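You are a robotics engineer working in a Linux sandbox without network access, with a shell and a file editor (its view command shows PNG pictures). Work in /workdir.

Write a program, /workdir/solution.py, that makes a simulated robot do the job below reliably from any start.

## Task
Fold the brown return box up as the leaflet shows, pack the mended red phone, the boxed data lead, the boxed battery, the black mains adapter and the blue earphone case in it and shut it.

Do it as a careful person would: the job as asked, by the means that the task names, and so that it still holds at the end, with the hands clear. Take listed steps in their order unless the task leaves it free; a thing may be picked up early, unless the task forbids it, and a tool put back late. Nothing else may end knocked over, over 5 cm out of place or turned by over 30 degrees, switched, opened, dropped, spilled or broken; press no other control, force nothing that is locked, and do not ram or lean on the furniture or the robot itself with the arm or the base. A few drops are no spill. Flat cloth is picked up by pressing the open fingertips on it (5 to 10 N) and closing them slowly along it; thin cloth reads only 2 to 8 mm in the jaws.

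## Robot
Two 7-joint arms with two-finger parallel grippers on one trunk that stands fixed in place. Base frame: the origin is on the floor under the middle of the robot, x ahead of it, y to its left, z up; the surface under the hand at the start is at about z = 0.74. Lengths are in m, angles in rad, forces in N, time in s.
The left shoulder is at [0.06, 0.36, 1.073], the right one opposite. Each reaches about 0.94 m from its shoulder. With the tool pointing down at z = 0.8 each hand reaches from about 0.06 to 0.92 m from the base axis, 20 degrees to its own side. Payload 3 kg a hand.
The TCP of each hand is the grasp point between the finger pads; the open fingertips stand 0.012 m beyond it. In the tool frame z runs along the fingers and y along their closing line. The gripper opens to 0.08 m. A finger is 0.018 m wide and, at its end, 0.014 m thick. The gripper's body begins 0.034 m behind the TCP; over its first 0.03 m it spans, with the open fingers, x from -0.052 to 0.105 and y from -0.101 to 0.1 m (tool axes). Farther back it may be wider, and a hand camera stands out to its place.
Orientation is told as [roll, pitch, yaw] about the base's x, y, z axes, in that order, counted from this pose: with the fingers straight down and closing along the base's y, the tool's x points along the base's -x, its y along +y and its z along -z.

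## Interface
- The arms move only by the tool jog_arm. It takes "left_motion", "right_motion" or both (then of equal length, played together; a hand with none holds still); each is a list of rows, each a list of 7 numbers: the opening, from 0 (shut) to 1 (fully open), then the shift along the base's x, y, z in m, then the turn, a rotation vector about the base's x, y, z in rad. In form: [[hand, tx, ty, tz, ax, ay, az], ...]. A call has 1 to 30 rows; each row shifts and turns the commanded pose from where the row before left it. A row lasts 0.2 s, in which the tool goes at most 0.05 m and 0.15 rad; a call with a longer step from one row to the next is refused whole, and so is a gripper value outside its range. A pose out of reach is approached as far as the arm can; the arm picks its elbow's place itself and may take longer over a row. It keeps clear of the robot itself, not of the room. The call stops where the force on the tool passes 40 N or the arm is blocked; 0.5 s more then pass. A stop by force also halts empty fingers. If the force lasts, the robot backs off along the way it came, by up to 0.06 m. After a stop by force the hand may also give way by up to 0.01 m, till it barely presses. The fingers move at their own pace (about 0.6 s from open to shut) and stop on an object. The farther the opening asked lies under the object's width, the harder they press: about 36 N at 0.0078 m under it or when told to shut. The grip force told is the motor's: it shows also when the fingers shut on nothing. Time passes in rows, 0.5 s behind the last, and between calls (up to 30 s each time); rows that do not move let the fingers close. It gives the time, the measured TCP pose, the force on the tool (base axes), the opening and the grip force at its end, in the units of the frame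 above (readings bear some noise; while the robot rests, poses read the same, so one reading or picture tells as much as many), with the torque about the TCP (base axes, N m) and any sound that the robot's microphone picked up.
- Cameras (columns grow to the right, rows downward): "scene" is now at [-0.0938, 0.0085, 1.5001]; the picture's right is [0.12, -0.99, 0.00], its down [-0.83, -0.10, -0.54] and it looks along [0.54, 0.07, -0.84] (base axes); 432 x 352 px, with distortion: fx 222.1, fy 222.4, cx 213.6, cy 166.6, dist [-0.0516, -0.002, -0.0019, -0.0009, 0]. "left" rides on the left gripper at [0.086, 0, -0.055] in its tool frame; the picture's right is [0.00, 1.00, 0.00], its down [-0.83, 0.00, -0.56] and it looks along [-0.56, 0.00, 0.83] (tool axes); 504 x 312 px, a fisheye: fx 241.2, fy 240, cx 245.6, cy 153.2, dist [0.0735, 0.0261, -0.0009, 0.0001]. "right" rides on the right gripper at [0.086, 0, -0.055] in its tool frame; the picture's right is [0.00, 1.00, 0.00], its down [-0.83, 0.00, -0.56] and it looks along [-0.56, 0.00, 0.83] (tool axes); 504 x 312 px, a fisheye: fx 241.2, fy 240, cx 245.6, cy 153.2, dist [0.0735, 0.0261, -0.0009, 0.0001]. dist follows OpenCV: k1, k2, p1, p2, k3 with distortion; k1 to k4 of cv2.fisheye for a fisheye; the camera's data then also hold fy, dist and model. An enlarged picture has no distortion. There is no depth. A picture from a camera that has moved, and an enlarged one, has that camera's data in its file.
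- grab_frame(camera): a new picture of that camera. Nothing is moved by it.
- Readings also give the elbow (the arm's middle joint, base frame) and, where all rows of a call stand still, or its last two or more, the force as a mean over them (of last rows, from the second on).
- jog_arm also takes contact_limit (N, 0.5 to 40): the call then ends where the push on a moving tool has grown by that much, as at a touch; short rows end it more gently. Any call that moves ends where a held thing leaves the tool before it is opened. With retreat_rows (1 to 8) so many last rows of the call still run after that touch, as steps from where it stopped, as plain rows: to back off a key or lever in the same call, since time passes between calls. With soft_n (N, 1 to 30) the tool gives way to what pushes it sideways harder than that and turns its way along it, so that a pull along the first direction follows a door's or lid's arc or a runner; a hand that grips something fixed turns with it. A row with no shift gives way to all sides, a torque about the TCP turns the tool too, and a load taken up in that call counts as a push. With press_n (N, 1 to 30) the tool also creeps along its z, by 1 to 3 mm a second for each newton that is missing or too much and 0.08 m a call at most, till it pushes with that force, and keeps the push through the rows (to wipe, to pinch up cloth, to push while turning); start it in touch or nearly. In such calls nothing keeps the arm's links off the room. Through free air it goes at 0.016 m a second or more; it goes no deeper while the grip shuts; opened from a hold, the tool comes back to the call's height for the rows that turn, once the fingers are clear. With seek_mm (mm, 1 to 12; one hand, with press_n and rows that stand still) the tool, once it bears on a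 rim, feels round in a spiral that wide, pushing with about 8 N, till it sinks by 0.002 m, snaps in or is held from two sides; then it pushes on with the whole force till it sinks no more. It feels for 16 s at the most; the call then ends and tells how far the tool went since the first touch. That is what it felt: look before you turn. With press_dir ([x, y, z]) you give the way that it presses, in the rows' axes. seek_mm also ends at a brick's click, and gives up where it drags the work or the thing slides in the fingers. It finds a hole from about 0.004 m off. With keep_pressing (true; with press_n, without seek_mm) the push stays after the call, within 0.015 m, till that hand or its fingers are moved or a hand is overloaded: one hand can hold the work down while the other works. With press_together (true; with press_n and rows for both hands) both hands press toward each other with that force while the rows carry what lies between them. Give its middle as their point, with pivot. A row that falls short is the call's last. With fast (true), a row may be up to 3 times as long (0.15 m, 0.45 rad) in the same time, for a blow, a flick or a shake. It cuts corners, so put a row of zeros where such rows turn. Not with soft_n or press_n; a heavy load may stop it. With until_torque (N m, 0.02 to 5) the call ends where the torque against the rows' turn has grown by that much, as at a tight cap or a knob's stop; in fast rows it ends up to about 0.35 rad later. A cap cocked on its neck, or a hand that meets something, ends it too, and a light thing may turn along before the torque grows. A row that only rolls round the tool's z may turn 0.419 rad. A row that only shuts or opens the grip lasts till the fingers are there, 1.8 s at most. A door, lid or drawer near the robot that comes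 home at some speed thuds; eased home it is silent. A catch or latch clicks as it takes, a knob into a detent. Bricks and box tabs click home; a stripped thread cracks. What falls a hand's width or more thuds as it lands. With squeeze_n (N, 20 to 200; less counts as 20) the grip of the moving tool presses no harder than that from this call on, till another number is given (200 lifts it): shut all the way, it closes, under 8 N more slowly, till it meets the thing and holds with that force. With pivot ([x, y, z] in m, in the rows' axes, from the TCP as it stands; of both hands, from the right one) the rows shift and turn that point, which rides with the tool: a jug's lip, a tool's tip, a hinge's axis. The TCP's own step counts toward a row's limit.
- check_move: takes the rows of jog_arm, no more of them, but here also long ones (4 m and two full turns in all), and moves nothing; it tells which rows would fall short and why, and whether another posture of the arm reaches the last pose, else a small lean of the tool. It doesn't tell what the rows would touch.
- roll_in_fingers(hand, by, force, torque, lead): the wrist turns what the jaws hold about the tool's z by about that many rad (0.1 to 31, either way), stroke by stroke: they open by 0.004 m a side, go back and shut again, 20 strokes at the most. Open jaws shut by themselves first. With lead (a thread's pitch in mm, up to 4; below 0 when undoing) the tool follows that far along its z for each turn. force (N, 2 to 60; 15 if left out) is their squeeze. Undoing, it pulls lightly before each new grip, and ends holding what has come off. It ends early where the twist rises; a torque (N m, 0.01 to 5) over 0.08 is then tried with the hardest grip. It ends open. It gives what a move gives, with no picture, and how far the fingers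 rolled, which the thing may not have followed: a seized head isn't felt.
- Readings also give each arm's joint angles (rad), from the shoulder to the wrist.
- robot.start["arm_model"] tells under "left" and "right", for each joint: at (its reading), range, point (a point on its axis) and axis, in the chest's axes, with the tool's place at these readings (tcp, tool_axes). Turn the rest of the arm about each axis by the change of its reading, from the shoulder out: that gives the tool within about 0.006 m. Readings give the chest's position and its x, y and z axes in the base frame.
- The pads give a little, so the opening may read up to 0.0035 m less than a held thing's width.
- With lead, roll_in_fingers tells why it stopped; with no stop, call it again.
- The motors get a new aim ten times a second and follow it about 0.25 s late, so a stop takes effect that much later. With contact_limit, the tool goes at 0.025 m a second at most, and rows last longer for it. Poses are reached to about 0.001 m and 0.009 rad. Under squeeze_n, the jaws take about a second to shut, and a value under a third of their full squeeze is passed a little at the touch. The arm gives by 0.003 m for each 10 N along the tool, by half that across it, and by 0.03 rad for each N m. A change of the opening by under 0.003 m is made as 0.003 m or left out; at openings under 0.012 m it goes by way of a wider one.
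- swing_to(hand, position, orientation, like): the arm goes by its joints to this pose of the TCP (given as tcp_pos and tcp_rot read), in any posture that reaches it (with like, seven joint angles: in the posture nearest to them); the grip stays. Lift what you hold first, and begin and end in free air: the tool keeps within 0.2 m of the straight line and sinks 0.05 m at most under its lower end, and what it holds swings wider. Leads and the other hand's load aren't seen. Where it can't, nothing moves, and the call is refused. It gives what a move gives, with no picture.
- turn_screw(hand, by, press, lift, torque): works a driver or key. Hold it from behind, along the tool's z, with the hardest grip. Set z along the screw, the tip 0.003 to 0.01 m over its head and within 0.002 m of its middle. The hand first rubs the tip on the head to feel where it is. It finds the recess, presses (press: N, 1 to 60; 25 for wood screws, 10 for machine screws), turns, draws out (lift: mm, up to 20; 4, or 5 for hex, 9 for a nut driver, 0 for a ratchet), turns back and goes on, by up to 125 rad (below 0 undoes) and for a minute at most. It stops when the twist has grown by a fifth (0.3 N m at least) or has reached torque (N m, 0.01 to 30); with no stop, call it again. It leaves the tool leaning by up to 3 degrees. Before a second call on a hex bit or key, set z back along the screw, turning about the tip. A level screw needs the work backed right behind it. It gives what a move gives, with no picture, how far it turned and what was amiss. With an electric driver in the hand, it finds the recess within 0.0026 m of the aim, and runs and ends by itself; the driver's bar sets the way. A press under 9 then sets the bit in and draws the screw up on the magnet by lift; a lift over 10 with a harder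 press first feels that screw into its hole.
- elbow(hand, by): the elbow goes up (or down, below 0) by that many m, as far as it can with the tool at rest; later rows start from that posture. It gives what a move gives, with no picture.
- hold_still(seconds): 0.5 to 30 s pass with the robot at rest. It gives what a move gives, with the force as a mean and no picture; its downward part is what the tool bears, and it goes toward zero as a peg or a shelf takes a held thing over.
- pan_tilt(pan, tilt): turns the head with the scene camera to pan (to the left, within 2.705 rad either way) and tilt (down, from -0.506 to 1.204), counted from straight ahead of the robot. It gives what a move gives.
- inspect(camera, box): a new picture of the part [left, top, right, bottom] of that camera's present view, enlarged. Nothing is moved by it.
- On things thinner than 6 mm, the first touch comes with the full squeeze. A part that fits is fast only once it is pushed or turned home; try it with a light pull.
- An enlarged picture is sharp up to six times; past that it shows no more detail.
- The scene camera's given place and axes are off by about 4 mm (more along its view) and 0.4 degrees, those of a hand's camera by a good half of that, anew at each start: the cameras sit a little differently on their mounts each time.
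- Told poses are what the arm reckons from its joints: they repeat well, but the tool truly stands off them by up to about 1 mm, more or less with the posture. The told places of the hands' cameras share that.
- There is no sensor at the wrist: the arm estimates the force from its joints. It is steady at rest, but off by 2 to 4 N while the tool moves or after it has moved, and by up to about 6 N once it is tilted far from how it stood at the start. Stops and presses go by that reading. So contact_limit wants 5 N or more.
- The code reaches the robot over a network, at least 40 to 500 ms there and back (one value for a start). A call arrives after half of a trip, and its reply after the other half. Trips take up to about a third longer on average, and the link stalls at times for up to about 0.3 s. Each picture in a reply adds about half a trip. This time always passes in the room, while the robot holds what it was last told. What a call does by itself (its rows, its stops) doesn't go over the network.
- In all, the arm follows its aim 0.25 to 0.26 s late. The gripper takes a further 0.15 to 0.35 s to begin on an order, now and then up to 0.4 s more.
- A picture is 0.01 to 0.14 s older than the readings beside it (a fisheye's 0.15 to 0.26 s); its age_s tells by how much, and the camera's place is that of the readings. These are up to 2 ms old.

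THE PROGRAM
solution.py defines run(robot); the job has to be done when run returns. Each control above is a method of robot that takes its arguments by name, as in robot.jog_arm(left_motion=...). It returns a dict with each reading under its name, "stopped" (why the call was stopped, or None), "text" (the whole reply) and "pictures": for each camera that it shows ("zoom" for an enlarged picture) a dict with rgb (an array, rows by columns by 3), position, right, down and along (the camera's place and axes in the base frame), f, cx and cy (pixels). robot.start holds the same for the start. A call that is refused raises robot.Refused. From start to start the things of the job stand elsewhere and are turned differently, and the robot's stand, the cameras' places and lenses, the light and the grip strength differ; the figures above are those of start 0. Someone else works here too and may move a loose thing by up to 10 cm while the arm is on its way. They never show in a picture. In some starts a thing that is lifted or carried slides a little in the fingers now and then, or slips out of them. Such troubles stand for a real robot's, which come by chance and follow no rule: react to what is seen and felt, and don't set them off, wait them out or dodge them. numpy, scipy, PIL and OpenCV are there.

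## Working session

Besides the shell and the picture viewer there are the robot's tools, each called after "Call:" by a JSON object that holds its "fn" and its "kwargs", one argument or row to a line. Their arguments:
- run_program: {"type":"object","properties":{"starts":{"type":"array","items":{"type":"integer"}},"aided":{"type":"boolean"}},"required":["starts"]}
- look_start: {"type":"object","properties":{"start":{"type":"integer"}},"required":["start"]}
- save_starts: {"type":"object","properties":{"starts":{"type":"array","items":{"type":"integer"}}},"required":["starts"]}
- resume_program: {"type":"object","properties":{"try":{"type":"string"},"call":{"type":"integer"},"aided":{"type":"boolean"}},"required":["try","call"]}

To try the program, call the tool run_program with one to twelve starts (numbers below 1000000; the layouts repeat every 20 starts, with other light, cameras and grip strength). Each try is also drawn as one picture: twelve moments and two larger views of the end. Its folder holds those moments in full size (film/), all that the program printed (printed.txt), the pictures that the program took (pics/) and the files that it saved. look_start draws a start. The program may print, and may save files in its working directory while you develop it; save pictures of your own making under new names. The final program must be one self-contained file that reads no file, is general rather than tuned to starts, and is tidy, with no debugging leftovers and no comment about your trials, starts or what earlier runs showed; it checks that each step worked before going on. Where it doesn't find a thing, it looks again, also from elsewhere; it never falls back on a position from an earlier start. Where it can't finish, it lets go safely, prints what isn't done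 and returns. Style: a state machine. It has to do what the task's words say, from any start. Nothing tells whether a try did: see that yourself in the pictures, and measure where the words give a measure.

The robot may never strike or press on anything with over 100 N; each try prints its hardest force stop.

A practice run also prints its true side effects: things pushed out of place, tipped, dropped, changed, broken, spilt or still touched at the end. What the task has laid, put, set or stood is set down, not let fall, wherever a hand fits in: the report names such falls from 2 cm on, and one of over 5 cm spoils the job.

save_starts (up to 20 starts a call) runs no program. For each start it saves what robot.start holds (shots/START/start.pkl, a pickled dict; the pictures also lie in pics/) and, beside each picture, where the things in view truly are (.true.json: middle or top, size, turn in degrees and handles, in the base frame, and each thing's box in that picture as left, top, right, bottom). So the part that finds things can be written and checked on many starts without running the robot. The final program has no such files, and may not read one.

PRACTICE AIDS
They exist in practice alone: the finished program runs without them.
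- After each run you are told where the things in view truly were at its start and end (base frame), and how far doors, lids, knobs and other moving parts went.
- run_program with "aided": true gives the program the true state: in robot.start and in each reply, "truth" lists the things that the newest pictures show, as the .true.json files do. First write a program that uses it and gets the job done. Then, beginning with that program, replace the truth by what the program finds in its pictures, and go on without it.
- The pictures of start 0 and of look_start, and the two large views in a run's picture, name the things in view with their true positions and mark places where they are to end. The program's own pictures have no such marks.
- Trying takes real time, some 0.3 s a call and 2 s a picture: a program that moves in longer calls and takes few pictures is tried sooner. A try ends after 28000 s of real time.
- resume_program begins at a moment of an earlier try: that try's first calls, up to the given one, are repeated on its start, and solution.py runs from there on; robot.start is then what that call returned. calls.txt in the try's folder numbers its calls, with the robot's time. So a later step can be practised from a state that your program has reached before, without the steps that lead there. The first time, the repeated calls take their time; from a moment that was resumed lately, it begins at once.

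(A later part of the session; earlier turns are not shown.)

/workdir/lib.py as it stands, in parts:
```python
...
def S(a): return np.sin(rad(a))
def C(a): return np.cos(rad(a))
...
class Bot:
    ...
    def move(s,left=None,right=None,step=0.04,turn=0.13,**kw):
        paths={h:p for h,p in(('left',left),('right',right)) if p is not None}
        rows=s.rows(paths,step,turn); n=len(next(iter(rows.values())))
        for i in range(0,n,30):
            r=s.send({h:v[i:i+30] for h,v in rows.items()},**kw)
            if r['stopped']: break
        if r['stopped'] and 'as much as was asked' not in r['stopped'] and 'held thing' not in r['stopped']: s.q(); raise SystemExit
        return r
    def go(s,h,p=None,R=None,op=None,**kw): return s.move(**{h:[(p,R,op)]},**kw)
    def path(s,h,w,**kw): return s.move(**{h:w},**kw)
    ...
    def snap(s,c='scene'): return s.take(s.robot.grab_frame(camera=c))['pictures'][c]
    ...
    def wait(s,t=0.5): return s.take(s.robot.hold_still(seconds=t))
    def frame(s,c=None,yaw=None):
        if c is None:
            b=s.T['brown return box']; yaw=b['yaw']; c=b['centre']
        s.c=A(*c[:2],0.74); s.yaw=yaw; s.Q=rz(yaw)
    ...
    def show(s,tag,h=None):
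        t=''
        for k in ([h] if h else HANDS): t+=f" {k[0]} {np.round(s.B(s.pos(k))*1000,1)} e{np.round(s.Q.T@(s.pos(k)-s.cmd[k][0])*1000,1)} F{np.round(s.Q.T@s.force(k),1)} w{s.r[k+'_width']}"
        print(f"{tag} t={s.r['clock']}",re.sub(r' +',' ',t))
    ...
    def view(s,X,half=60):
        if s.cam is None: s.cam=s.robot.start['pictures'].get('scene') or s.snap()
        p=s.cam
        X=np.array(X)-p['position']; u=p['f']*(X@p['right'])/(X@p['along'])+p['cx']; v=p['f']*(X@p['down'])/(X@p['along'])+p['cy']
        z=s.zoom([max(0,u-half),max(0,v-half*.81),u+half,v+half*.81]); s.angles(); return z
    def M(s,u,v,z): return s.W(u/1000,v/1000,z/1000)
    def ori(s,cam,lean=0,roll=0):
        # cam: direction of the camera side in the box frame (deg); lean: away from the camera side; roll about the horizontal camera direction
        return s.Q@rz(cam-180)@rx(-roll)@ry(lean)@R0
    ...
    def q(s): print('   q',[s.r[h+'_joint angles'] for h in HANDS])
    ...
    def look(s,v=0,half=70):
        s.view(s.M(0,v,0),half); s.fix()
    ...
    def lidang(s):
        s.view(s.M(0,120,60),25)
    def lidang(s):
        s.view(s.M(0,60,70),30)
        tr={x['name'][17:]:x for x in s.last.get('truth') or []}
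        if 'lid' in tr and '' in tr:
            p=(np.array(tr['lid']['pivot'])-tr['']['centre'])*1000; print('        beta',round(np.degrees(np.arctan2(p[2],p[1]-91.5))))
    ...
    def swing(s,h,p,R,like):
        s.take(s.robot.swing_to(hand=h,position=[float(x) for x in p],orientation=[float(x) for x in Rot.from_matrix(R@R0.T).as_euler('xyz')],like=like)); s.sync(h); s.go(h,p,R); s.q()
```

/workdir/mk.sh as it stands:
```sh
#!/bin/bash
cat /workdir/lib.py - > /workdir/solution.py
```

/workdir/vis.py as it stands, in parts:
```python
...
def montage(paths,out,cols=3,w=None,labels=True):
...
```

View /workdir/start0/pics/000_scene.png

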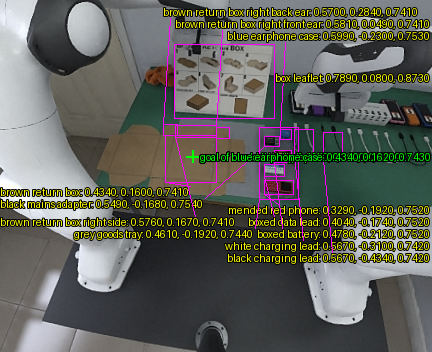

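View /workdir/v/leaf.png

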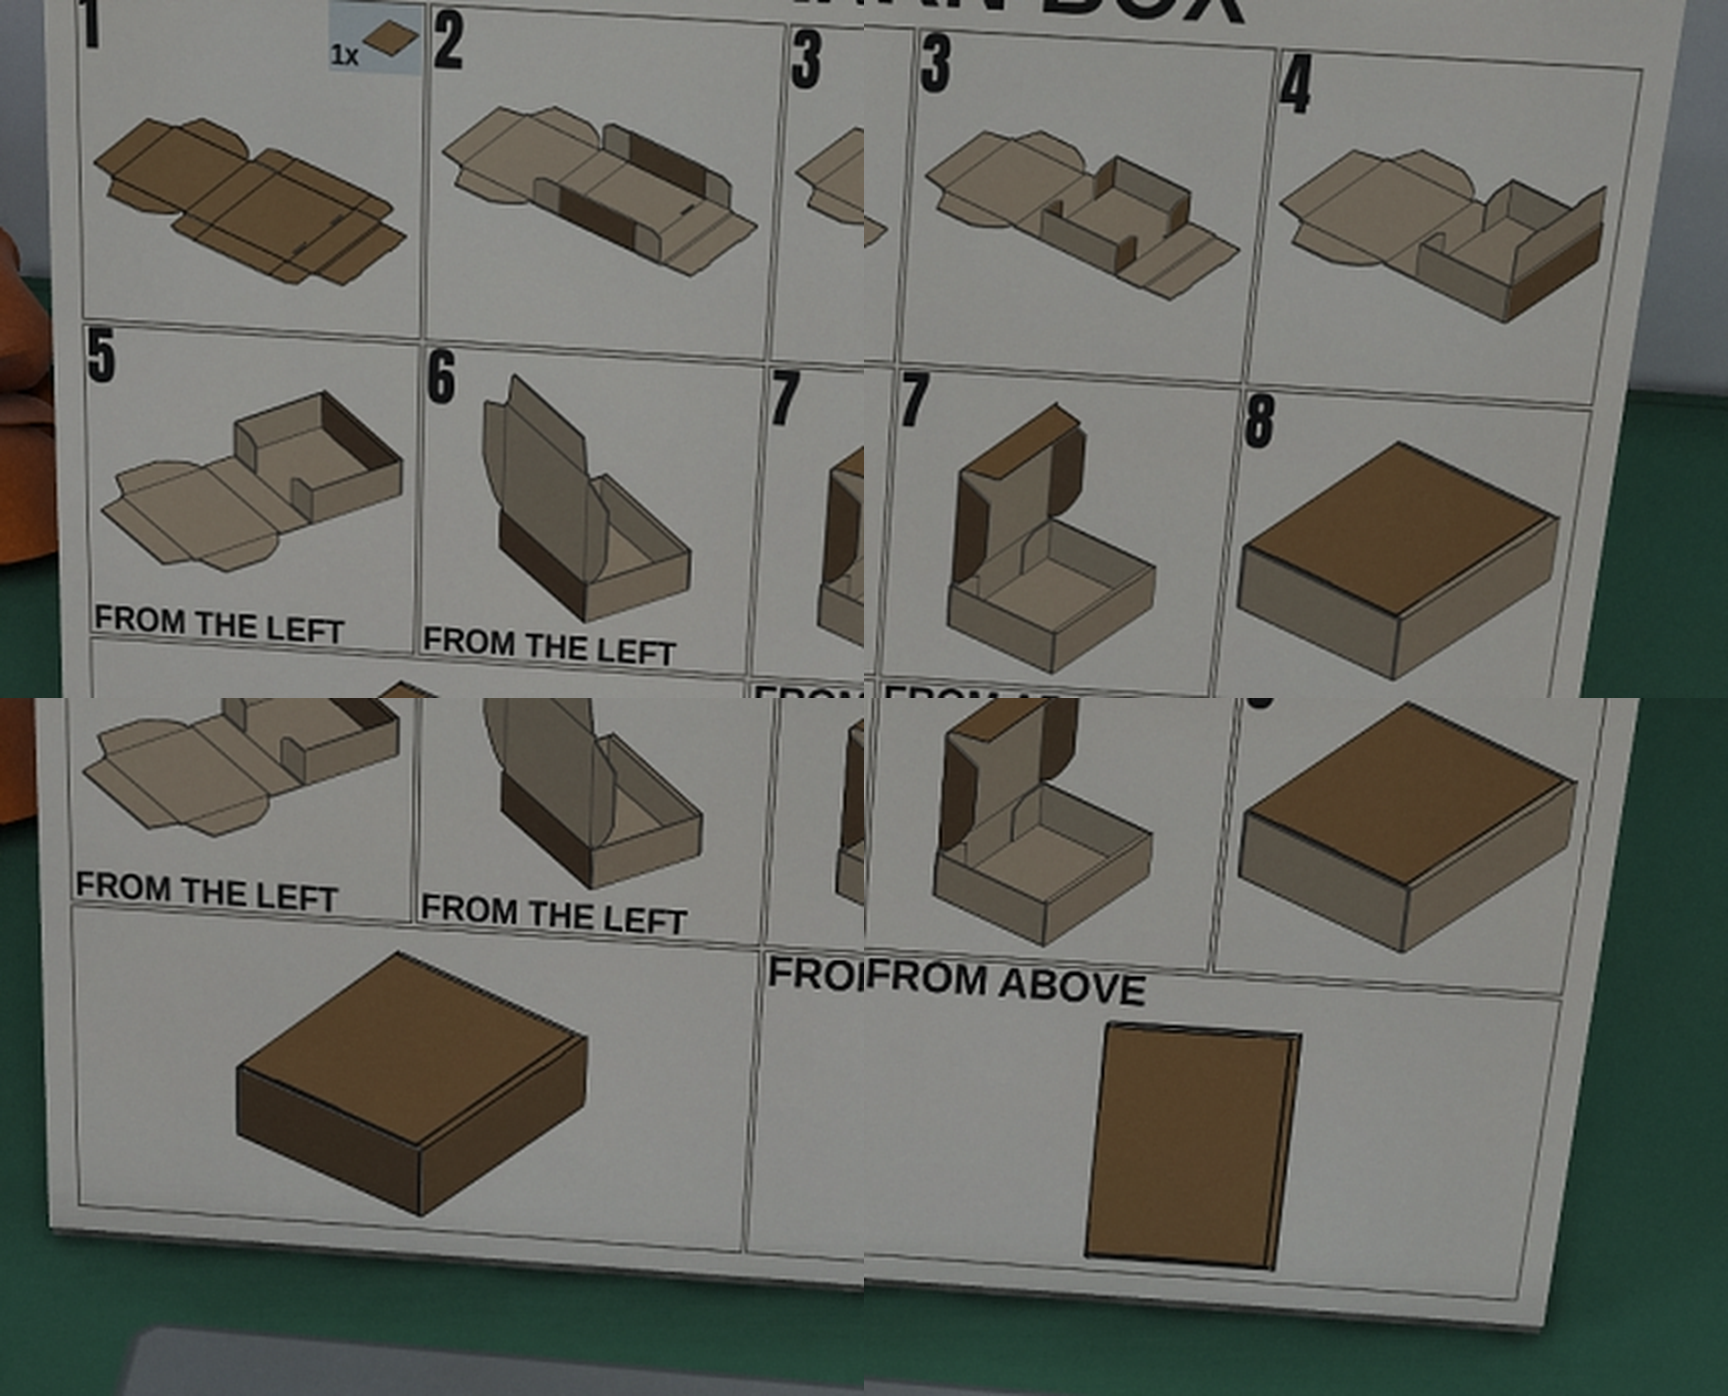

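View /workdir/runs/042_start0/pics/429_zoom.png

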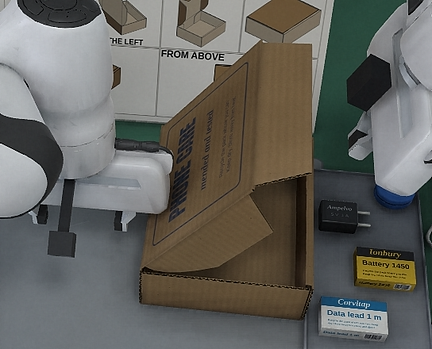

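```bash
cd /workdir && ./mk.sh <<'E'
def run(robot):
    b=Bot(robot); b.look(100,90); M=b.M
    b.frame((0.515,-0.007),0)
    RR=b.ori(-90,-25)
    E=lambda v,z,u=-35:(M(u,v-13.4,z+7.3),RR)
    b.path('right',[(M(-35,-125,130),RR,1),E(-102,42)]); b.path('right',[E(-94.5,42)],step=0.004)
    T=lambda v,z:(M(-35,v+101,z-35.3),b.ori(180),1)
    b.path('left',[T(340,290)]); b.swing('left',*T(340,150)[:2],[-1.0,0.5,0.7,2.55,-1.0,0.4,0.6])
    b.path('left',[T(320,51)]); b.q()
    for w in ([(296,51),(283,66),(265,88),(240,112),(205,132)],[(150,118)],[(120,108),(108,106)],[(93,106)],[(80,104),(70,101)],[(61,94)]):
        b.path('left',[T(*x) for x in w],step=0.012); b.show(f'c{w[-1]}'); b.lidang()
    b.q(); b.view(M(0,0,100),60)
    b.path('right',[E(-130,50),(*E(-165,120,0),0),E(-135,165,0)])
    for w in ([(55,89)],[(50,83)]):
        b.path('left',[T(*x) for x in w],step=0.008); b.show('down','left'); b.lidang()
    b.view(M(0,0,100),60); b.snap('right')
E
```

```text
(no output)
```

Call:
{"fn": "resume_program", "kwargs": {
  "try": "runs/044_start0",
  "call": 413,
  "aided": true
}}

```text
start 0: the program ran to its end; ended at 679 s after 28 calls; force stops 0; side effects: return box back is still touched; return box lid is still touched; picture: runs/045_start0/film.png
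truly, at the start (base frame, m): brown return box middle [0.434, 0.16, 0.741], turned 3.0 degrees; mended red phone middle [0.329, -0.192, 0.752], turned -90.0 degrees; brown return box inside top [0.434, 0.162, 0.743], turned 3.0 degrees; boxed data lead middle [0.404, -0.174, 0.752], turned -90.0 degrees; boxed battery middle [0.478, -0.212, 0.752], turned -90.0 degrees; black mains adapter middle [0.549, -0.168, 0.754], turned -90.0 degrees; blue earphone case middle [0.599, -0.23, 0.753], turned -90.0 degrees; box leaflet middle [0.789, 0.08, 0.873], turned -89.0 degrees; grey goods tray middle [0.461, -0.192, 0.744], turned -90.0 degrees; white charging lead middle [0.567, -0.31, 0.742]; brown return box right side middle [0.576, 0.167, 0.741], turned to 0.0 degrees (shut 90.0, open 0.0); black charging lead middle [0.567, -0.434, 0.742]; brown return box right front ear middle [0.581, 0.049, 0.741], turned to -0.0 degrees (shut 90.0, open 0.0); small flat plug middle [0.666, -0.284, 0.744], turned -90.0 degrees; wide plug middle [0.667, -0.336, 0.744], turned -90.0 degrees; brown return box right back ear middle [0.57, 0.284, 0.741], turned to 0.0 degrees (shut 90.0, open 0.0)
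truly, at the end (base frame, m): brown return box middle [0.515, -0.007, 0.741], turned 0.0 degrees; mended red phone middle [0.473, -0.039, 0.751], turned -180.0 degrees; brown return box inside top [0.515, -0.005, 0.743], turned 0.0 degrees; boxed data lead middle [0.571, -0.039, 0.751], turned -180.0 degrees; boxed battery middle [0.521, 0.034, 0.751], turned 180.0 degrees; black mains adapter middle [0.452, 0.032, 0.753], turned -180.0 degrees; blue earphone case middle [0.586, 0.028, 0.752], turned -178.0 degrees; brown return box lid flap middle [0.515, -0.087, 0.894], turned to 40.2 degrees (shut 90.0, open 0.0); brown return box back wall middle [0.515, 0.084, 0.772], turned to 90.4 degrees (shut 90.0, open 0.0); brown return box left back ear middle [0.432, 0.081, 0.773], turned to 90.0 degrees (shut 90.0, open 0.0); brown return box wall top middle [0.515, -0.096, 0.803], turned to 79.4 degrees (shut 90.0, open 0.0); brown return box right back ear middle [0.598, 0.081, 0.773], turned to 90.1 degrees (shut 90.0, open 0.0); brown return box lid middle [0.515, 0.011, 0.85], turned to 56.5 degrees (shut 90.0, open 0.0); brown return box front wall middle [0.515, -0.099, 0.772], turned to 89.6 degrees (shut 90.0, open 0.0); brown return box inner wall middle [0.515, -0.092, 0.774], turned to 99.8 degrees (shut 90.0, open 0.0); brown return box left side middle [0.403, -0.007, 0.772], turned to 88.7 degrees (shut 90.0, open 0.0)
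truly, parts that move: brown return box right side turns from 90 (shut) to 0 (open) degrees: 0 at the start, 0 to 88.7 on the way, 88.7 at the end; brown return box right front ear turns from 90 (shut) to 0 (open) degrees: -0 at the start, -0 to -0 on the way, -0 at the end; brown return box right back ear turns from 90 (shut) to 0 (open) degrees: 0 at the start, 0 to 90.1 on the way, 90.1 at the end; brown return box wall top turns from 90 (shut) to 0 (open) degrees: 79.4 at the start, 79.4 to 79.4 on the way, 79.4 at the end; brown return box inner wall turns from 90 (shut) to 0 (open) degrees: 99.8 at the start, 99.8 to 99.8 on the way, 99.8 at the end; brown return box left front ear turns from 90 (shut) to 0 (open) degrees: 89.6 at the start, 89.6 to 89.6 on the way, 89.6 at the end; brown return box left side turns from 90 (shut) to 0 (open) degrees: 88.7 at the start, 88.7 to 88.7 on the way, 88.7 at the end; brown return box back wall turns from 90 (shut) to 0 (open) degrees: 22.9 at the start, 22.9 to 90.4 on the way, 90.4 at the end
      wt=79.4 iw=99.8 lf=40.2 lfe=89.6 rs=88.7 (0.515, -0.007, 0.0, 0)
frame [ 0.515 -0.007  0.74 ] -0.19
   q [[-1.358, 0.218, 1.107, 2.623, -0.449, 0.464, 0.148], [1.136, 0.485, -0.606, 2.374, 1.475, 0.62, -2.309]]
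   q [[-0.862, 0.513, 0.555, 2.515, -0.972, 0.321, 0.583], [1.136, 0.485, -0.606, 2.374, 1.475, 0.62, -2.311]]
c(205, 132) t=666.1  l [-35.3 305.4 96.9] e[-0.3 -0.6 0.2] F[-0.7 0.7 -0.6] w0.0798 r [ -34.4 -107.5 49.7] e[0.6 0.4 0.4] F[-2.2 -0.8 -2. ] w0.08
      ls=88.7 l=13.4 llw=87.9
c(150, 118) t=668.1  l [-35.2 250.9 83.1] e[-0.2 -0.1 0.4] F[0. 1.2 1. ] w0.0798 r [ -34.4 -107.6 49.7] e[0.6 0.3 0.4] F[-2.4 -1.4 -1.7] w0.08
      l=16.0 bw=63.1 lbe=87.4
c(108, 106) t=670.0  l [-35.4 208.8 71.3] e[-0.4 -0.2 0.6] F[-0.8 0.3 0.6] w0.0798 r [ -34.4 -107.7 49.7] e[0.6 0.2 0.4] F[-2.5 -1.5 -1.7] w0.08
      bw=74.6 l=17.9 lbe=88.4
c(93, 106) t=671.3  l [-35.1 194.1 70.6] e[-0.1 0.1 -0.1] F[0.3 2.3 0.3] w0.0798 r [ -34.3 -107.5 49.6] e[0.7 0.4 0.3] F[-2.7 -1.5 -2.1] w0.08
      bw=81.5 rbe=88.9
c(70, 101) t=672.8  l [-35.1 171.2 65.7] e[-0.1 0.2 0. ] F[0.1 2.5 0.9] w0.0798 r [ -34.4 -107.6 49.7] e[0.6 0.3 0.4] F[-2.6 -1.1 -1.3] w0.08
      bw=90.4 lbe=90.0 l=24.6 rbe=90.0
c(61, 94) t=673.9  l [-34.8 161.6 59.9] e[ 0.2 -0.4 1.2] F[-0.9 1.6 3.9] w0.0798 r [ -34.5 -107.5 49.7] e[0.5 0.4 0.4] F[-2.5 -1.4 -1.4] w0.08
      l=36.9
   q [[-0.449, 0.503, 0.782, 2.435, -0.813, 0.469, 1.026], [1.134, 0.485, -0.606, 2.374, 1.473, 0.62, -2.309]]
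      fw=89.6
down t=677.0  l [-35.4 156.6 54.9] e[-0.4 0.6 1.2] F[-0.8 2.6 5.2] w0.0798
      l=45.5
down t=678.1  l [-35.3 151.5 49. ] e[-0.3 0.5 1.3] F[0.3 3.1 5.9] w0.0798
      l=56.4
```

```bash
cd /workdir && cat > mont.py <<'E'
import sys,glob,re
from vis import montage
run=sys.argv[1]; n=int(sys.argv[2]); cols=int(sys.argv[3]) if len(sys.argv)>3 else 3
p=sorted(glob.glob(f'runs/{run}*/pics/*.png'),key=lambda x:int(x.split('/')[-1].split('_')[0]))[-n:]
montage(p,'v/m.png',cols)
E
python3 mont.py 045 6; tail -6 runs/045_start0/calls.txt
```

```text
436 677.0 s jog_arm
437 677.2 s inspect
438 678.1 s jog_arm
439 678.3 s inspect
440 678.5 s inspect
441 678.7 s grab_frame
```

View /workdir/v/m.png

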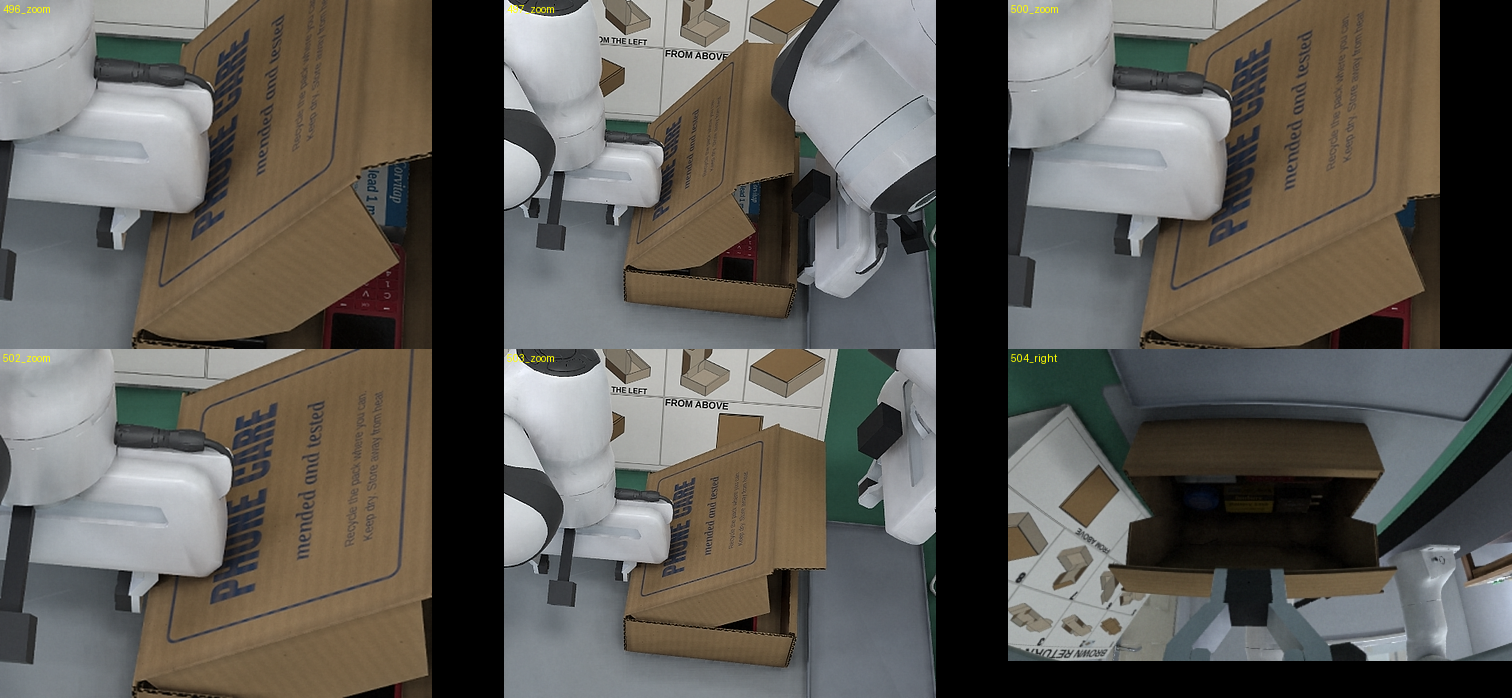

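```bash
cd /workdir && ./mk.sh <<'E'
def run(robot):
    b=Bot(robot); M=b.M; b.op['right']=0
    b.frame((0.515,-0.007),0)
    RR=b.ori(-90,-25)
    E=lambda v,z,u=0:(M(u,v-13.4,z+7.3),RR)
    T=lambda v,z:(M(-35,v+101,z-35.3),b.ori(180),1)
    b.path('left',[T(48,76.5)],step=0.008); b.show('down','left'); b.lidang()
    def pin(ph,psi,r,off=1.5):
        return E(91.5-172*C(ph)+r*C(psi)+off*S(psi),63+172*S(ph)+r*S(psi)-off*C(psi))
    b.path('right',[pin(24,196,42,20)])
    for w in ([(24,200,42,5),(24,210,42,3)],[(24,225,40)],[(24,240,38)],[(24,252,36)],[(24,264,34)]):
        b.path('right',[pin(*x) for x in w],step=0.006); b.show(f'p{w[-1]}'); b.view(M(0,-30,90),30)
    for ph,t,r in ((19,(47,73),33),(14,(47,69.5),31)):
        b.move(left=[T(*t)],right=[pin(ph,264,r)],step=0.004); b.show(f'l{ph}'); b.view(M(0,-30,90),30)
    b.snap('right')
E
```

```text
(no output)
```

Call:
{"fn": "resume_program", "kwargs": {
  "try": "runs/045_start0",
  "call": 438,
  "aided": true
}}

```text
start 0: the program ran to its end; ended at 692 s after 19 calls; force stops 0; side effects: return box flap is still touched; return box back is still touched; return box lid is still touched; picture: runs/046_start0/film.png
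truly, at the start (base frame, m): brown return box middle [0.434, 0.16, 0.741], turned 3.0 degrees; mended red phone middle [0.329, -0.192, 0.752], turned -90.0 degrees; brown return box inside top [0.434, 0.162, 0.743], turned 3.0 degrees; boxed data lead middle [0.404, -0.174, 0.752], turned -90.0 degrees; boxed battery middle [0.478, -0.212, 0.752], turned -90.0 degrees; black mains adapter middle [0.549, -0.168, 0.754], turned -90.0 degrees; blue earphone case middle [0.599, -0.23, 0.753], turned -90.0 degrees; box leaflet middle [0.789, 0.08, 0.873], turned -89.0 degrees; grey goods tray middle [0.461, -0.192, 0.744], turned -90.0 degrees; white charging lead middle [0.567, -0.31, 0.742]; brown return box right side middle [0.576, 0.167, 0.741], turned to 0.0 degrees (shut 90.0, open 0.0); black charging lead middle [0.567, -0.434, 0.742]; brown return box right front ear middle [0.581, 0.049, 0.741], turned to -0.0 degrees (shut 90.0, open 0.0); small flat plug middle [0.666, -0.284, 0.744], turned -90.0 degrees; wide plug middle [0.667, -0.336, 0.744], turned -90.0 degrees; brown return box right back ear middle [0.57, 0.284, 0.741], turned to 0.0 degrees (shut 90.0, open 0.0)
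truly, at the end (base frame, m): brown return box middle [0.515, -0.009, 0.741], turned 0.0 degrees; mended red phone middle [0.473, -0.041, 0.751], turned -180.0 degrees; brown return box inside top [0.515, -0.007, 0.743], turned 0.0 degrees; boxed data lead middle [0.572, -0.04, 0.751], turned -180.0 degrees; boxed battery middle [0.521, 0.033, 0.751], turned 180.0 degrees; black mains adapter middle [0.452, 0.031, 0.753], turned -180.0 degrees; blue earphone case middle [0.587, 0.026, 0.752], turned -178.0 degrees; brown return box wall top middle [0.515, -0.097, 0.803], turned to 79.4 degrees (shut 90.0, open 0.0); brown return box inner wall middle [0.515, -0.093, 0.774], turned to 99.8 degrees (shut 90.0, open 0.0); brown return box front wall middle [0.515, -0.1, 0.772], turned to 89.6 degrees (shut 90.0, open 0.0); brown return box lid flap middle [0.515, -0.086, 0.873], turned to 72.8 degrees (shut 90.0, open 0.0); brown return box back wall middle [0.516, 0.083, 0.772], turned to 90.8 degrees (shut 90.0, open 0.0); brown return box left back ear middle [0.432, 0.073, 0.773], turned to 103.2 degrees (shut 90.0, open 0.0); brown return box right front ear middle [0.598, -0.097, 0.773], turned to 89.6 degrees (shut 90.0, open 0.0); brown return box left front ear middle [0.432, -0.097, 0.773], turned to 89.6 degrees (shut 90.0, open 0.0); brown return box lid middle [0.515, 0.008, 0.847], turned to 58.5 degrees (shut 90.0, open 0.0)
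truly, parts that move: brown return box right side turns from 90 (shut) to 0 (open) degrees: 0 at the start, 0 to 88.7 on the way, 88.7 at the end; brown return box right front ear turns from 90 (shut) to 0 (open) degrees: -0 at the start, -0 to 89.6 on the way, 89.6 at the end; brown return box right back ear turns from 90 (shut) to 0 (open) degrees: 0 at the start, 0 to 100.5 on the way, 100.5 at the end; brown return box wall top turns from 90 (shut) to 0 (open) degrees: 79.4 at the start, 79.4 to 79.4 on the way, 79.4 at the end; brown return box front wall turns from 90 (shut) to 0 (open) degrees: 89.6 at the start, 89.6 to 89.6 on the way, 89.6 at the end; brown return box inner wall turns from 90 (shut) to 0 (open) degrees: 99.8 at the start, 99.8 to 99.8 on the way, 99.8 at the end; brown return box lid flap turns from 90 (shut) to 0 (open) degrees: 40.2 at the start, 40.2 to 72.8 on the way, 72.8 at the end; brown return box left front ear turns from 90 (shut) to 0 (open) degrees: 89.6 at the start, 89.6 to 89.6 on the way, 89.6 at the end
down t=679.2  l [-34.2 150.7 47.1] e[0.8 1.7 5.9] F[-5.2 13.1 22.8] w0.0783
      bw=90.6 lf=40.2 lbe=95.0 wt=79.4 rbe=95.0 l=56.6 fw=89.6 iw=99.8 ls=88.7 (0.515, -0.007, 0.0, 0)
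p(24, 210, 42, 3) t=682.9  l [-34. 150.6 46.3] e[1. 1.6 5.1] F[-2.8 11.7 19. ] w0.0785 r [ 1.4 -117.1 121.8] e[ 1.4 -0.2 -0.1] F[-2.1 -1.8 -0.8] w0.0
      lbe=102.1 rfe=89.6 lfe=89.6 (0.515, -0.008, 0.0, 0)
p(24, 225, 40) t=684.4  l [-34. 150.5 46.3] e[1. 1.5 5.1] F[-2.5 10.8 19.1] w0.0785 r [ 0.4 -109.2 113.1] e[ 0.4 -0.8 0.1] F[-2.9 -1.8 -1.2] w0.0
      
p(24, 240, 38) t=685.7  l [-33.8 150.4 45.9] e[1.2 1.4 4.7] F[-3. 10.6 17.1] w0.0793 r [ 1.2 -101.3 108.2] e[ 1.2 -2. 0.1] F[-3.2 -6.5 -1.8] w0.0
      lf=50.0 l=55.8
p(24, 252, 36) t=687.0  l [-33.7 150.7 46.1] e[1.3 1.7 4.9] F[-3.2 12. 17.5] w0.0798 r [ 1.4 -94.3 105.8] e[ 1.4 -2.7 -0.7] F[-1.4 -7.3 -3.9] w0.0
      lf=61.5 l=53.7
p(24, 264, 34) t=688.3  l [-33.3 151.4 46.8] e[1.7 2.4 5.6] F[-4. 14.4 20.4] w0.0798 r [ 1.3 -87.1 106.2] e[ 1.3 -3. -0.4] F[-1.2 -6.1 -4.1] w0.0
      lf=70.9 l=51.2
l19 t=690.0  l [-33.1 149.9 44.6] e[1.9 1.9 6.9] F[-4.2 15.4 24.1] w0.079 r [ 1.2 -91.1 93.9] e[ 1.2 -1.6 0.3] F[-3.1 -5.7 -2.5] w0.0
      lf=72.8 l=54.8
l14 t=691.7  l [-32.9 150.5 42.5] e[2.1 2.5 8.3] F[-1.7 16.3 27.9] w0.078 r [ 1.4 -95.1 82. ] e[ 1.4 -1.6 0.8] F[-2.5 -5.2 -0.4] w0.0
      lbe=103.2 l=58.5 (0.515, -0.009, 0.0, 0)
```

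```bash
cd /workdir && python3 mont.py 046 9; tail -22 runs/046_start0/calls.txt | head -3
```

```text
436 677.0 s jog_arm
437 677.2 s inspect
438 678.1 s jog_arm
```

View /workdir/v/m.png

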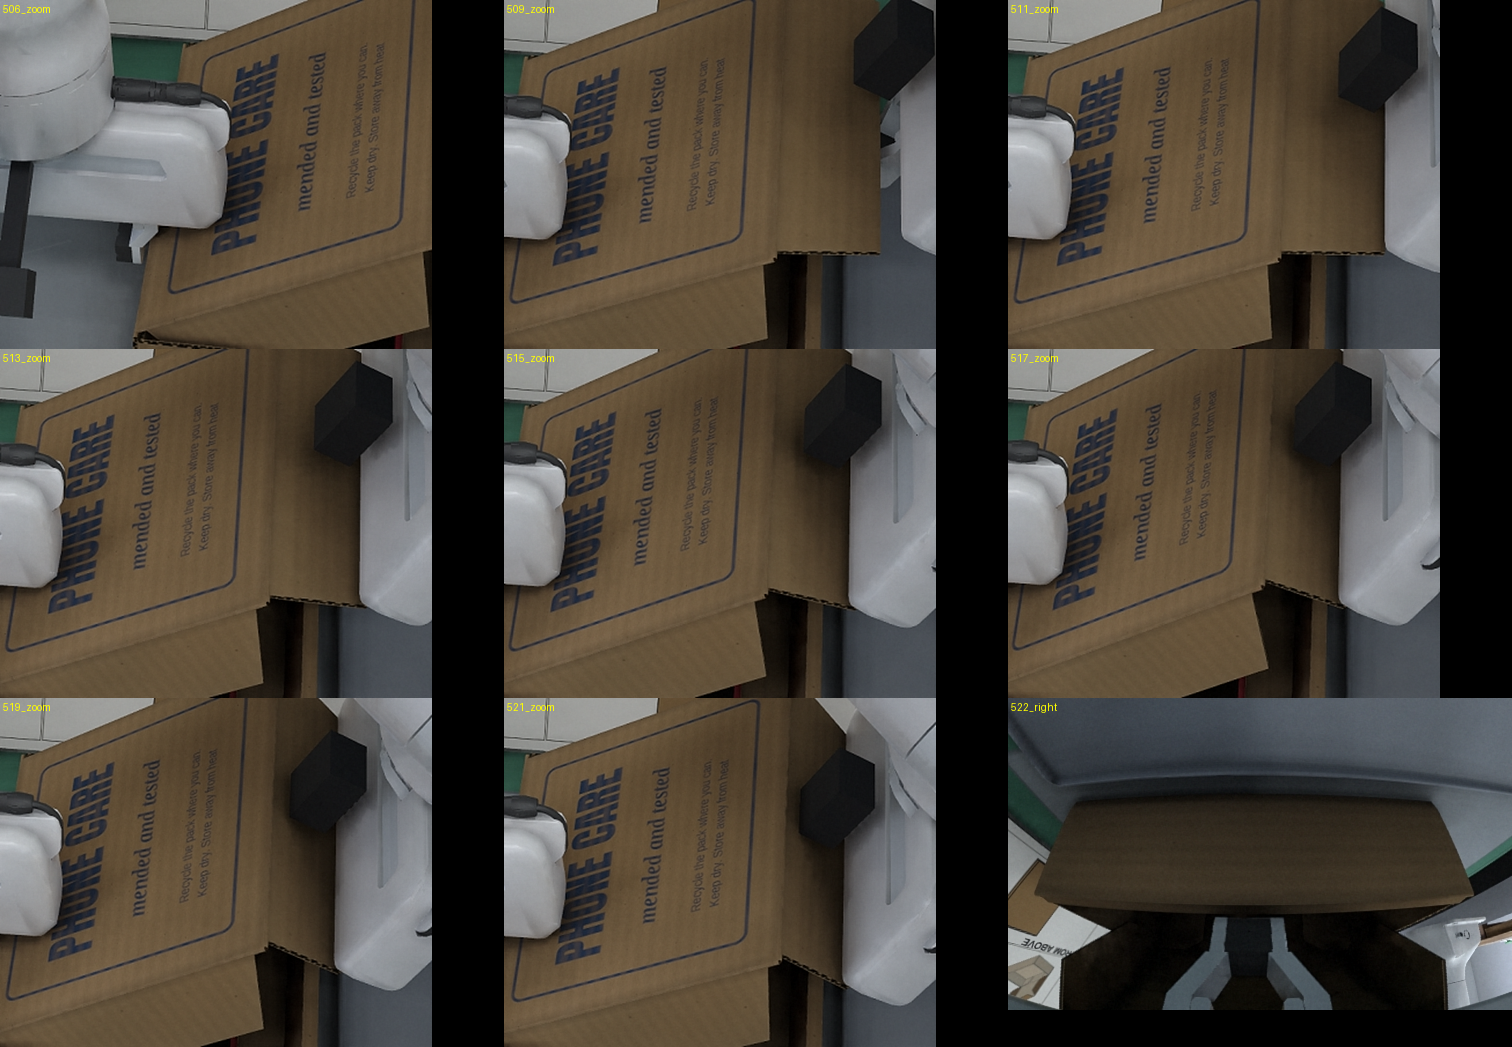

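```bash
cd /workdir && ./mk.sh <<'E'
def run(robot):
    b=Bot(robot); M=b.M; b.op['right']=0
    b.frame((0.515,-0.007),0)
    RR=b.ori(-90,-25)
    E=lambda v,z,u=0:(M(u,v-13.4,z+7.3),RR)
    def T(v,z):
        fl=np.clip((64-(z-47.5)-18)/28,0,1)*13.5
        return (M(-35,v+101,z-35.3),b.ori(180),min(1,2*(v+101-12.5-fl-94.5)/80))
    b.path('left',[T(50,80)],step=0.008); b.show('down','left'); b.lidang()
    b.path('right',[E(-125,175),E(-92,170)])
    for w in ([(-92,150),(-92,135)],[(-90,122)],[(-85,110)],[(-78,101)],[(-72,96)],[(-74,86)],[(-78,74)]):
        b.path('right',[E(*x) for x in w],step=0.006); b.show(f'p{w[-1]}'); b.view(M(0,-30,90),30)
    for t in ((49,74),(48,70)):
        b.move(left=[T(*t)],step=0.004); b.show(f'l{t}'); b.view(M(0,-30,90),30)
    b.path('right',[E(-100,78),E(-115,110)],step=0.008);  b.view(M(0,-30,90),30)
    b.snap('right')
E
```

```text
(no output)
```

Call:
{"fn": "resume_program", "kwargs": {
  "try": "runs/045_start0",
  "call": 438,
  "aided": true
}}

```text
start 0: the program ran to its end; ended at 698 s after 25 calls; force stops 0; side effects: return box flap is still touched; return box lid is still touched; picture: runs/047_start0/film.png
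truly, at the start (base frame, m): brown return box middle [0.434, 0.16, 0.741], turned 3.0 degrees; mended red phone middle [0.329, -0.192, 0.752], turned -90.0 degrees; brown return box inside top [0.434, 0.162, 0.743], turned 3.0 degrees; boxed data lead middle [0.404, -0.174, 0.752], turned -90.0 degrees; boxed battery middle [0.478, -0.212, 0.752], turned -90.0 degrees; black mains adapter middle [0.549, -0.168, 0.754], turned -90.0 degrees; blue earphone case middle [0.599, -0.23, 0.753], turned -90.0 degrees; box leaflet middle [0.789, 0.08, 0.873], turned -89.0 degrees; grey goods tray middle [0.461, -0.192, 0.744], turned -90.0 degrees; white charging lead middle [0.567, -0.31, 0.742]; brown return box right side middle [0.576, 0.167, 0.741], turned to 0.0 degrees (shut 90.0, open 0.0); black charging lead middle [0.567, -0.434, 0.742]; brown return box right front ear middle [0.581, 0.049, 0.741], turned to -0.0 degrees (shut 90.0, open 0.0); small flat plug middle [0.666, -0.284, 0.744], turned -90.0 degrees; wide plug middle [0.667, -0.336, 0.744], turned -90.0 degrees; brown return box right back ear middle [0.57, 0.284, 0.741], turned to 0.0 degrees (shut 90.0, open 0.0)
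truly, at the end (base frame, m): brown return box middle [0.515, -0.008, 0.741], turned 0.0 degrees; boxed battery middle [0.521, 0.034, 0.751], turned 180.0 degrees; black mains adapter middle [0.452, 0.031, 0.753], turned -180.0 degrees; blue earphone case middle [0.586, 0.027, 0.752], turned -178.0 degrees; brown return box lid flap middle [0.515, -0.103, 0.866], turned to 26.1 degrees (shut 90.0, open 0.0); brown return box back wall middle [0.515, 0.083, 0.772], turned to 90.4 degrees (shut 90.0, open 0.0); brown return box wall top middle [0.515, -0.096, 0.803], turned to 79.4 degrees (shut 90.0, open 0.0); brown return box left back ear middle [0.432, 0.08, 0.773], turned to 90.0 degrees (shut 90.0, open 0.0); brown return box front wall middle [0.515, -0.1, 0.772], turned to 89.6 degrees (shut 90.0, open 0.0); brown return box inner wall middle [0.515, -0.093, 0.774], turned to 99.8 degrees (shut 90.0, open 0.0); brown return box right back ear middle [0.598, 0.08, 0.773], turned to 90.0 degrees (shut 90.0, open 0.0); grey goods tray middle [0.457, -0.191, 0.744], turned -90.0 degrees; brown return box lid middle [0.515, 0.003, 0.835], turned to 67.4 degrees (shut 90.0, open 0.0); brown return box left side middle [0.403, -0.008, 0.772], turned to 88.7 degrees (shut 90.0, open 0.0); brown return box right lid wing middle [0.623, -0.01, 0.815], turned to 87.5 degrees (shut 90.0, open 0.0); brown return box left lid wing middle [0.407, -0.009, 0.815], turned to 87.8 degrees (shut 90.0, open 0.0)
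truly, parts that move: brown return box right side turns from 90 (shut) to 0 (open) degrees: 0 at the start, 0 to 0 on the way, 0 at the end; brown return box right front ear turns from 90 (shut) to 0 (open) degrees: -0 at the start, -0 to -0 on the way, -0 at the end; brown return box right back ear turns from 90 (shut) to 0 (open) degrees: 0 at the start, 0 to 90.1 on the way, 90 at the end; brown return box lid flap turns from 90 (shut) to 0 (open) degrees: 40.2 at the start, 26.1 to 107.8 on the way, 26.1 at the end; brown return box back wall turns from 90 (shut) to 0 (open) degrees: 90.4 at the start, 90.4 to 90.4 on the way, 90.4 at the end; brown return box left back ear turns from 90 (shut) to 0 (open) degrees: 90 at the start, 90 to 90.1 on the way, 90 at the end; brown return box wall top turns from 90 (shut) to 0 (open) degrees: 79.4 at the start, 79.4 to 79.4 on the way, 79.4 at the end; brown return box lid turns from 90 (shut) to 0 (open) degrees: 56.5 at the start, 56.5 to 67.4 on the way, 67.4 at the end
down t=679.5  l [-34.5 150.5 46.1] e[ 0.5 -0.5 1.4] F[-1.8 5.1 10. ] w0.0742
      bw=90.4 lf=40.2 lbe=90.0 wt=79.4 rbe=90.0 l=61.3 fw=89.6 iw=99.8 ls=88.7 (0.515, -0.007, 0.0, 0)
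p(-92, 135) t=683.0  l [-34.4 150.4 45.6] e[ 0.6 -0.6 0.9] F[-1.3 4.6 8.8] w0.0742 r [ 0.5 -105.8 142.3] e[ 0.5 -0.4 0. ] F[-2.8 -1.6 -0.5] w0.0
      lf=46.9 l=62.2 rlw=87.3 (0.515, -0.008, 0.0, 0)
p(-90, 122) t=684.5  l [-34.4 150.5 45.7] e[ 0.6 -0.5 1. ] F[-1.1 4.6 9. ] w0.0742 r [ 0.2 -103.8 129.8] e[ 0.2 -0.4 0.5] F[-1.7 -2.2 -0.7] w0.0
      lf=60.4 l=63.6
p(-85, 110) t=686.0  l [-34.4 150.5 45.6] e[ 0.6 -0.5 0.9] F[-0.8 4.6 8.7] w0.0742 r [ 0.6 -98.8 117.7] e[ 0.6 -0.4 0.4] F[-3.9 -3.5 -0.8] w0.0
      lf=79.3 l=65.1
p(-78, 101) t=687.3  l [-34.4 150.5 45.6] e[ 0.6 -0.5 0.9] F[-1.2 4.8 9.6] w0.0742 r [ 0.4 -92.1 109. ] e[ 0.4 -0.7 0.7] F[-3.2 -3.5 0.3] w0.0
      lf=98.6 l=62.5
p(-72, 96) t=688.6  l [-34.6 150.4 45.4] e[ 0.4 -0.6 0.7] F[-0.3 4.1 7.6] w0.0742 r [ 0.5 -85.7 102.8] e[ 0.5 -0.3 -0.5] F[-3.4 -4.1 -0.8] w0.0
      lf=107.8
p(-74, 86) t=690.1  l [-34.6 150.4 45.3] e[ 0.4 -0.6 0.6] F[-0.9 4.3 8.4] w0.0742 r [ 0.6 -87.6 93.5] e[ 0.6 -0.2 0.2] F[-3.4 -2.6 -0.6] w0.0
      lf=104.7
p(-78, 74) t=691.5  l [-34.6 150.4 45.4] e[ 0.4 -0.6 0.7] F[-0.7 4.9 8.5] w0.074 r [ 0.4 -91.1 81.7] e[0.4 0.3 0.4] F[-2.6 -2.2 -1.1] w0.0
      lf=95.3 l=63.3
l(49, 74) t=693.3  l [-34.1 149.5 42.8] e[ 0.9 -0.5 4.1] F[-0.2 5.9 14.5] w0.0673 r [ 0.2 -91.4 81. ] e[ 0.2 0. -0.3] F[-2.3 -3. -3.3] w0.0
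      
l(48, 70) t=695.1  l [-33.1 148.3 40.6] e[ 1.9 -0.7 5.9] F[-1.6 6.5 20.7] w0.0612 r [ 0.2 -91.5 80.8] e[ 0.2 -0.1 -0.5] F[-1.8 -3.2 -4.4] w0.0
      
      lf=26.1 l=67.4
```

```bash
cd /workdir && ./mk.sh <<'E'
def run(robot):
    b=Bot(robot); M=b.M; b.op['right']=0
    b.frame((0.515,-0.007),0)
    RR=b.ori(-90,-25)
    E=lambda v,z,u=0:(M(u,v-13.4,z+7.3),RR)
    def T(v,z):
        fl=14+12.4*min(1,(64-(z-47.5))/40)
        return (M(-35,v+101,z-35.3),b.ori(180),min(1,2*(v+101-fl-96)/80))
    b.go('left',op=T(50,80)[2]); b.show('narrow','left'); b.view(M(0,30,90),20)
    b.path('left',[T(50,80)],step=0.008); b.show('down','left'); b.view(M(0,30,90),20)
    b.path('right',[E(-125,175),E(-92,170)])
    for w in ([(-92,150),(-92,135),(-90,122),(-85,110),(-78,101)],[(-74,96),(-74,86),(-78,74)]):
        b.path('right',[E(*x) for x in w],step=0.006); b.show(f'p{w[-1]}'); b.view(M(0,-30,90),20)
    for t in ((49,76),(48,73),(48,70)):
        b.move(left=[T(*t)],step=0.004); b.show(f'l{t}'); b.view(M(0,0,90),15)
    b.snap('left'); b.view(M(0,-30,90),40)
E
```

```text
(no output)
```

Call:
{"fn": "resume_program", "kwargs": {
  "try": "runs/045_start0",
  "call": 438,
  "aided": true
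}}

```text
start 0: the program ran to its end; ended at 693 s after 18 calls; force stops 0; side effects: return box flap is still touched; return box back is still touched; return box lid is still touched; picture: runs/048_start0/film.png
truly, at the start (base frame, m): brown return box middle [0.434, 0.16, 0.741], turned 3.0 degrees; mended red phone middle [0.329, -0.192, 0.752], turned -90.0 degrees; brown return box inside top [0.434, 0.162, 0.743], turned 3.0 degrees; boxed data lead middle [0.404, -0.174, 0.752], turned -90.0 degrees; boxed battery middle [0.478, -0.212, 0.752], turned -90.0 degrees; black mains adapter middle [0.549, -0.168, 0.754], turned -90.0 degrees; blue earphone case middle [0.599, -0.23, 0.753], turned -90.0 degrees; box leaflet middle [0.789, 0.08, 0.873], turned -89.0 degrees; grey goods tray middle [0.461, -0.192, 0.744], turned -90.0 degrees; white charging lead middle [0.567, -0.31, 0.742]; brown return box right side middle [0.576, 0.167, 0.741], turned to 0.0 degrees (shut 90.0, open 0.0); black charging lead middle [0.567, -0.434, 0.742]; brown return box right front ear middle [0.581, 0.049, 0.741], turned to -0.0 degrees (shut 90.0, open 0.0); small flat plug middle [0.666, -0.284, 0.744], turned -90.0 degrees; wide plug middle [0.667, -0.336, 0.744], turned -90.0 degrees; brown return box right back ear middle [0.57, 0.284, 0.741], turned to 0.0 degrees (shut 90.0, open 0.0)
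truly, at the end (base frame, m): brown return box middle [0.515, -0.007, 0.741], turned 0.0 degrees; brown return box wall top middle [0.515, -0.096, 0.803], turned to 79.4 degrees (shut 90.0, open 0.0); brown return box lid flap middle [0.515, -0.086, 0.804], turned to 93.2 degrees (shut 90.0, open 0.0); brown return box inner wall middle [0.515, -0.092, 0.774], turned to 99.8 degrees (shut 90.0, open 0.0); brown return box front wall middle [0.515, -0.099, 0.772], turned to 89.6 degrees (shut 90.0, open 0.0); brown return box back wall middle [0.515, 0.086, 0.772], turned to 87.3 degrees (shut 90.0, open 0.0); brown return box left back ear middle [0.432, 0.082, 0.773], turned to 89.4 degrees (shut 90.0, open 0.0); brown return box lid middle [0.515, 0.002, 0.816], turned to 83.5 degrees (shut 90.0, open 0.0); grey goods tray middle [0.457, -0.191, 0.744], turned -90.0 degrees; brown return box right lid wing middle [0.623, -0.006, 0.793], turned to 87.9 degrees (shut 90.0, open 0.0); brown return box left lid wing middle [0.407, -0.006, 0.793], turned to 87.9 degrees (shut 90.0, open 0.0); brown return box right side middle [0.627, -0.007, 0.772], turned to 88.7 degrees (shut 90.0, open 0.0); brown return box left side middle [0.403, -0.007, 0.772], turned to 88.7 degrees (shut 90.0, open 0.0); white charging lead middle [0.567, -0.31, 0.742]; box leaflet middle [0.789, 0.08, 0.873], turned -89.0 degrees; black charging lead middle [0.567, -0.434, 0.742]
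truly, parts that move: brown return box right side turns from 90 (shut) to 0 (open) degrees: 0 at the start, 0 to 88.7 on the way, 88.7 at the end; brown return box right front ear turns from 90 (shut) to 0 (open) degrees: -0 at the start, -0 to -0 on the way, -0 at the end; brown return box right back ear turns from 90 (shut) to 0 (open) degrees: 0 at the start, 0 to 90.1 on the way, 89.4 at the end; brown return box lid flap turns from 90 (shut) to 0 (open) degrees: 40.2 at the start, 40.2 to 99.4 on the way, 93.2 at the end; brown return box back wall turns from 90 (shut) to 0 (open) degrees: 90.4 at the start, 86.4 to 90.4 on the way, 87.3 at the end; brown return box left back ear turns from 90 (shut) to 0 (open) degrees: 90 at the start, 89.3 to 90 on the way, 89.4 at the end; brown return box wall top turns from 90 (shut) to 0 (open) degrees: 79.4 at the start, 79.4 to 79.4 on the way, 79.4 at the end; brown return box lid turns from 90 (shut) to 0 (open) degrees: 56.5 at the start, 56.5 to 83.5 on the way, 83.5 at the end
narrow t=679.2  l [-35. 151.3 48.4] e[ 0.3 -0.4 -0.4] F[0.8 2.6 4.8] w0.0628
      lf=40.2 bw=90.4 lbe=90.0 wt=79.4 rbe=90.1 l=57.1 fw=89.6 iw=99.8 ls=88.7 (0.515, -0.007, 0.0, 0)
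down t=680.5  l [-34.7 149.6 44.8] e[ 0.3 -1.4 0.1] F[0.5 1.7 4.2] w0.0628
      l=65.0
p(-78, 101) t=685.5  l [-34.5 150.8 43.8] e[ 0.5 -0.2 -0.9] F[0.2 3. 1.6] w0.0625 r [ 0.8 -92.4 108.3] e[ 0.8 -1. 0. ] F[-0.6 -3.6 1. ] w0.0
      lf=83.3 bw=86.4 lbe=89.3 l=73.8 rbe=89.3 rlw=87.6
p(-78, 74) t=687.7  l [-34.5 150.4 44.2] e[ 0.5 -0.6 -0.5] F[0.4 2.4 2.2] w0.0625 r [ 0.1 -91.8 81.5] e[ 0.1 -0.4 0.2] F[-2.8 -4.3 -0.9] w0.0
      lf=99.4 l=72.1
l(49, 76) t=689.5  l [-34.9 149.5 41.4] e[ 0.1 -0.5 0.7] F[0.7 1. 5.2] w0.0575 r [ 0.2 -92. 81.6] e[ 0.2 -0.6 0.3] F[-2.4 -4.7 -1.1] w0.0
      lf=97.0 l=76.6
l(48, 73) t=691.1  l [-34.8 148.4 37.5] e[ 0.2 -0.6 -0.2] F[0.9 0.8 3.5] w0.0545 r [ 0.6 -92.6 81.6] e[ 0.6 -1.2 0.3] F[-2.5 -5.9 -1.1] w0.0
      lf=94.5 l=81.6
l(48, 70) t=692.2  l [-34.4 148. 35.8] e[ 0.6 -1. 1.1] F[-1. 0.4 5.3] w0.054 r [ 0.6 -92.9 81.7] e[ 0.6 -1.5 0.4] F[-2.5 -6.4 -1. ] w0.0
      lf=93.2 bw=87.3 l=83.5
```

```bash
cd /workdir && tail -4 runs/048_start0/calls.txt; ./mk.sh <<'E'
def run(robot):
    b=Bot(robot); M=b.M; b.op['right']=0
    b.frame((0.515,-0.007),0)
    RR=b.ori(-90,-25)
    E=lambda v,z,u=0:(M(u,v-13.4,z+7.3),RR)
    b.path('right',[E(-92,78),E(-95,112)],step=0.008);  b.view(M(0,-30,70),20)
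    b.path('right',[E(-52,112)],step=0.02)
    for z in (90,80,75,72,69):
        b.path('right',[E(-52,z)],step=0.004); b.show(f'z{z}'); b.view(M(0,-20,70),15)
    b.path('left',[(M(-35,175,45),),(M(-35,190,140),)],step=0.01); b.show('left off'); b.view(M(0,0,70),20)
    b.path('right',[E(-52,100),E(-120,160)],step=0.01); b.view(M(0,0,70),20)
    b.wait(20);  b.view(M(0,0,70),20); b.view(M(0,0,70),45); b.snap('right')
E
```

```text
453 692.2 s jog_arm
454 692.3 s inspect
455 692.5 s grab_frame
456 692.8 s inspect
```

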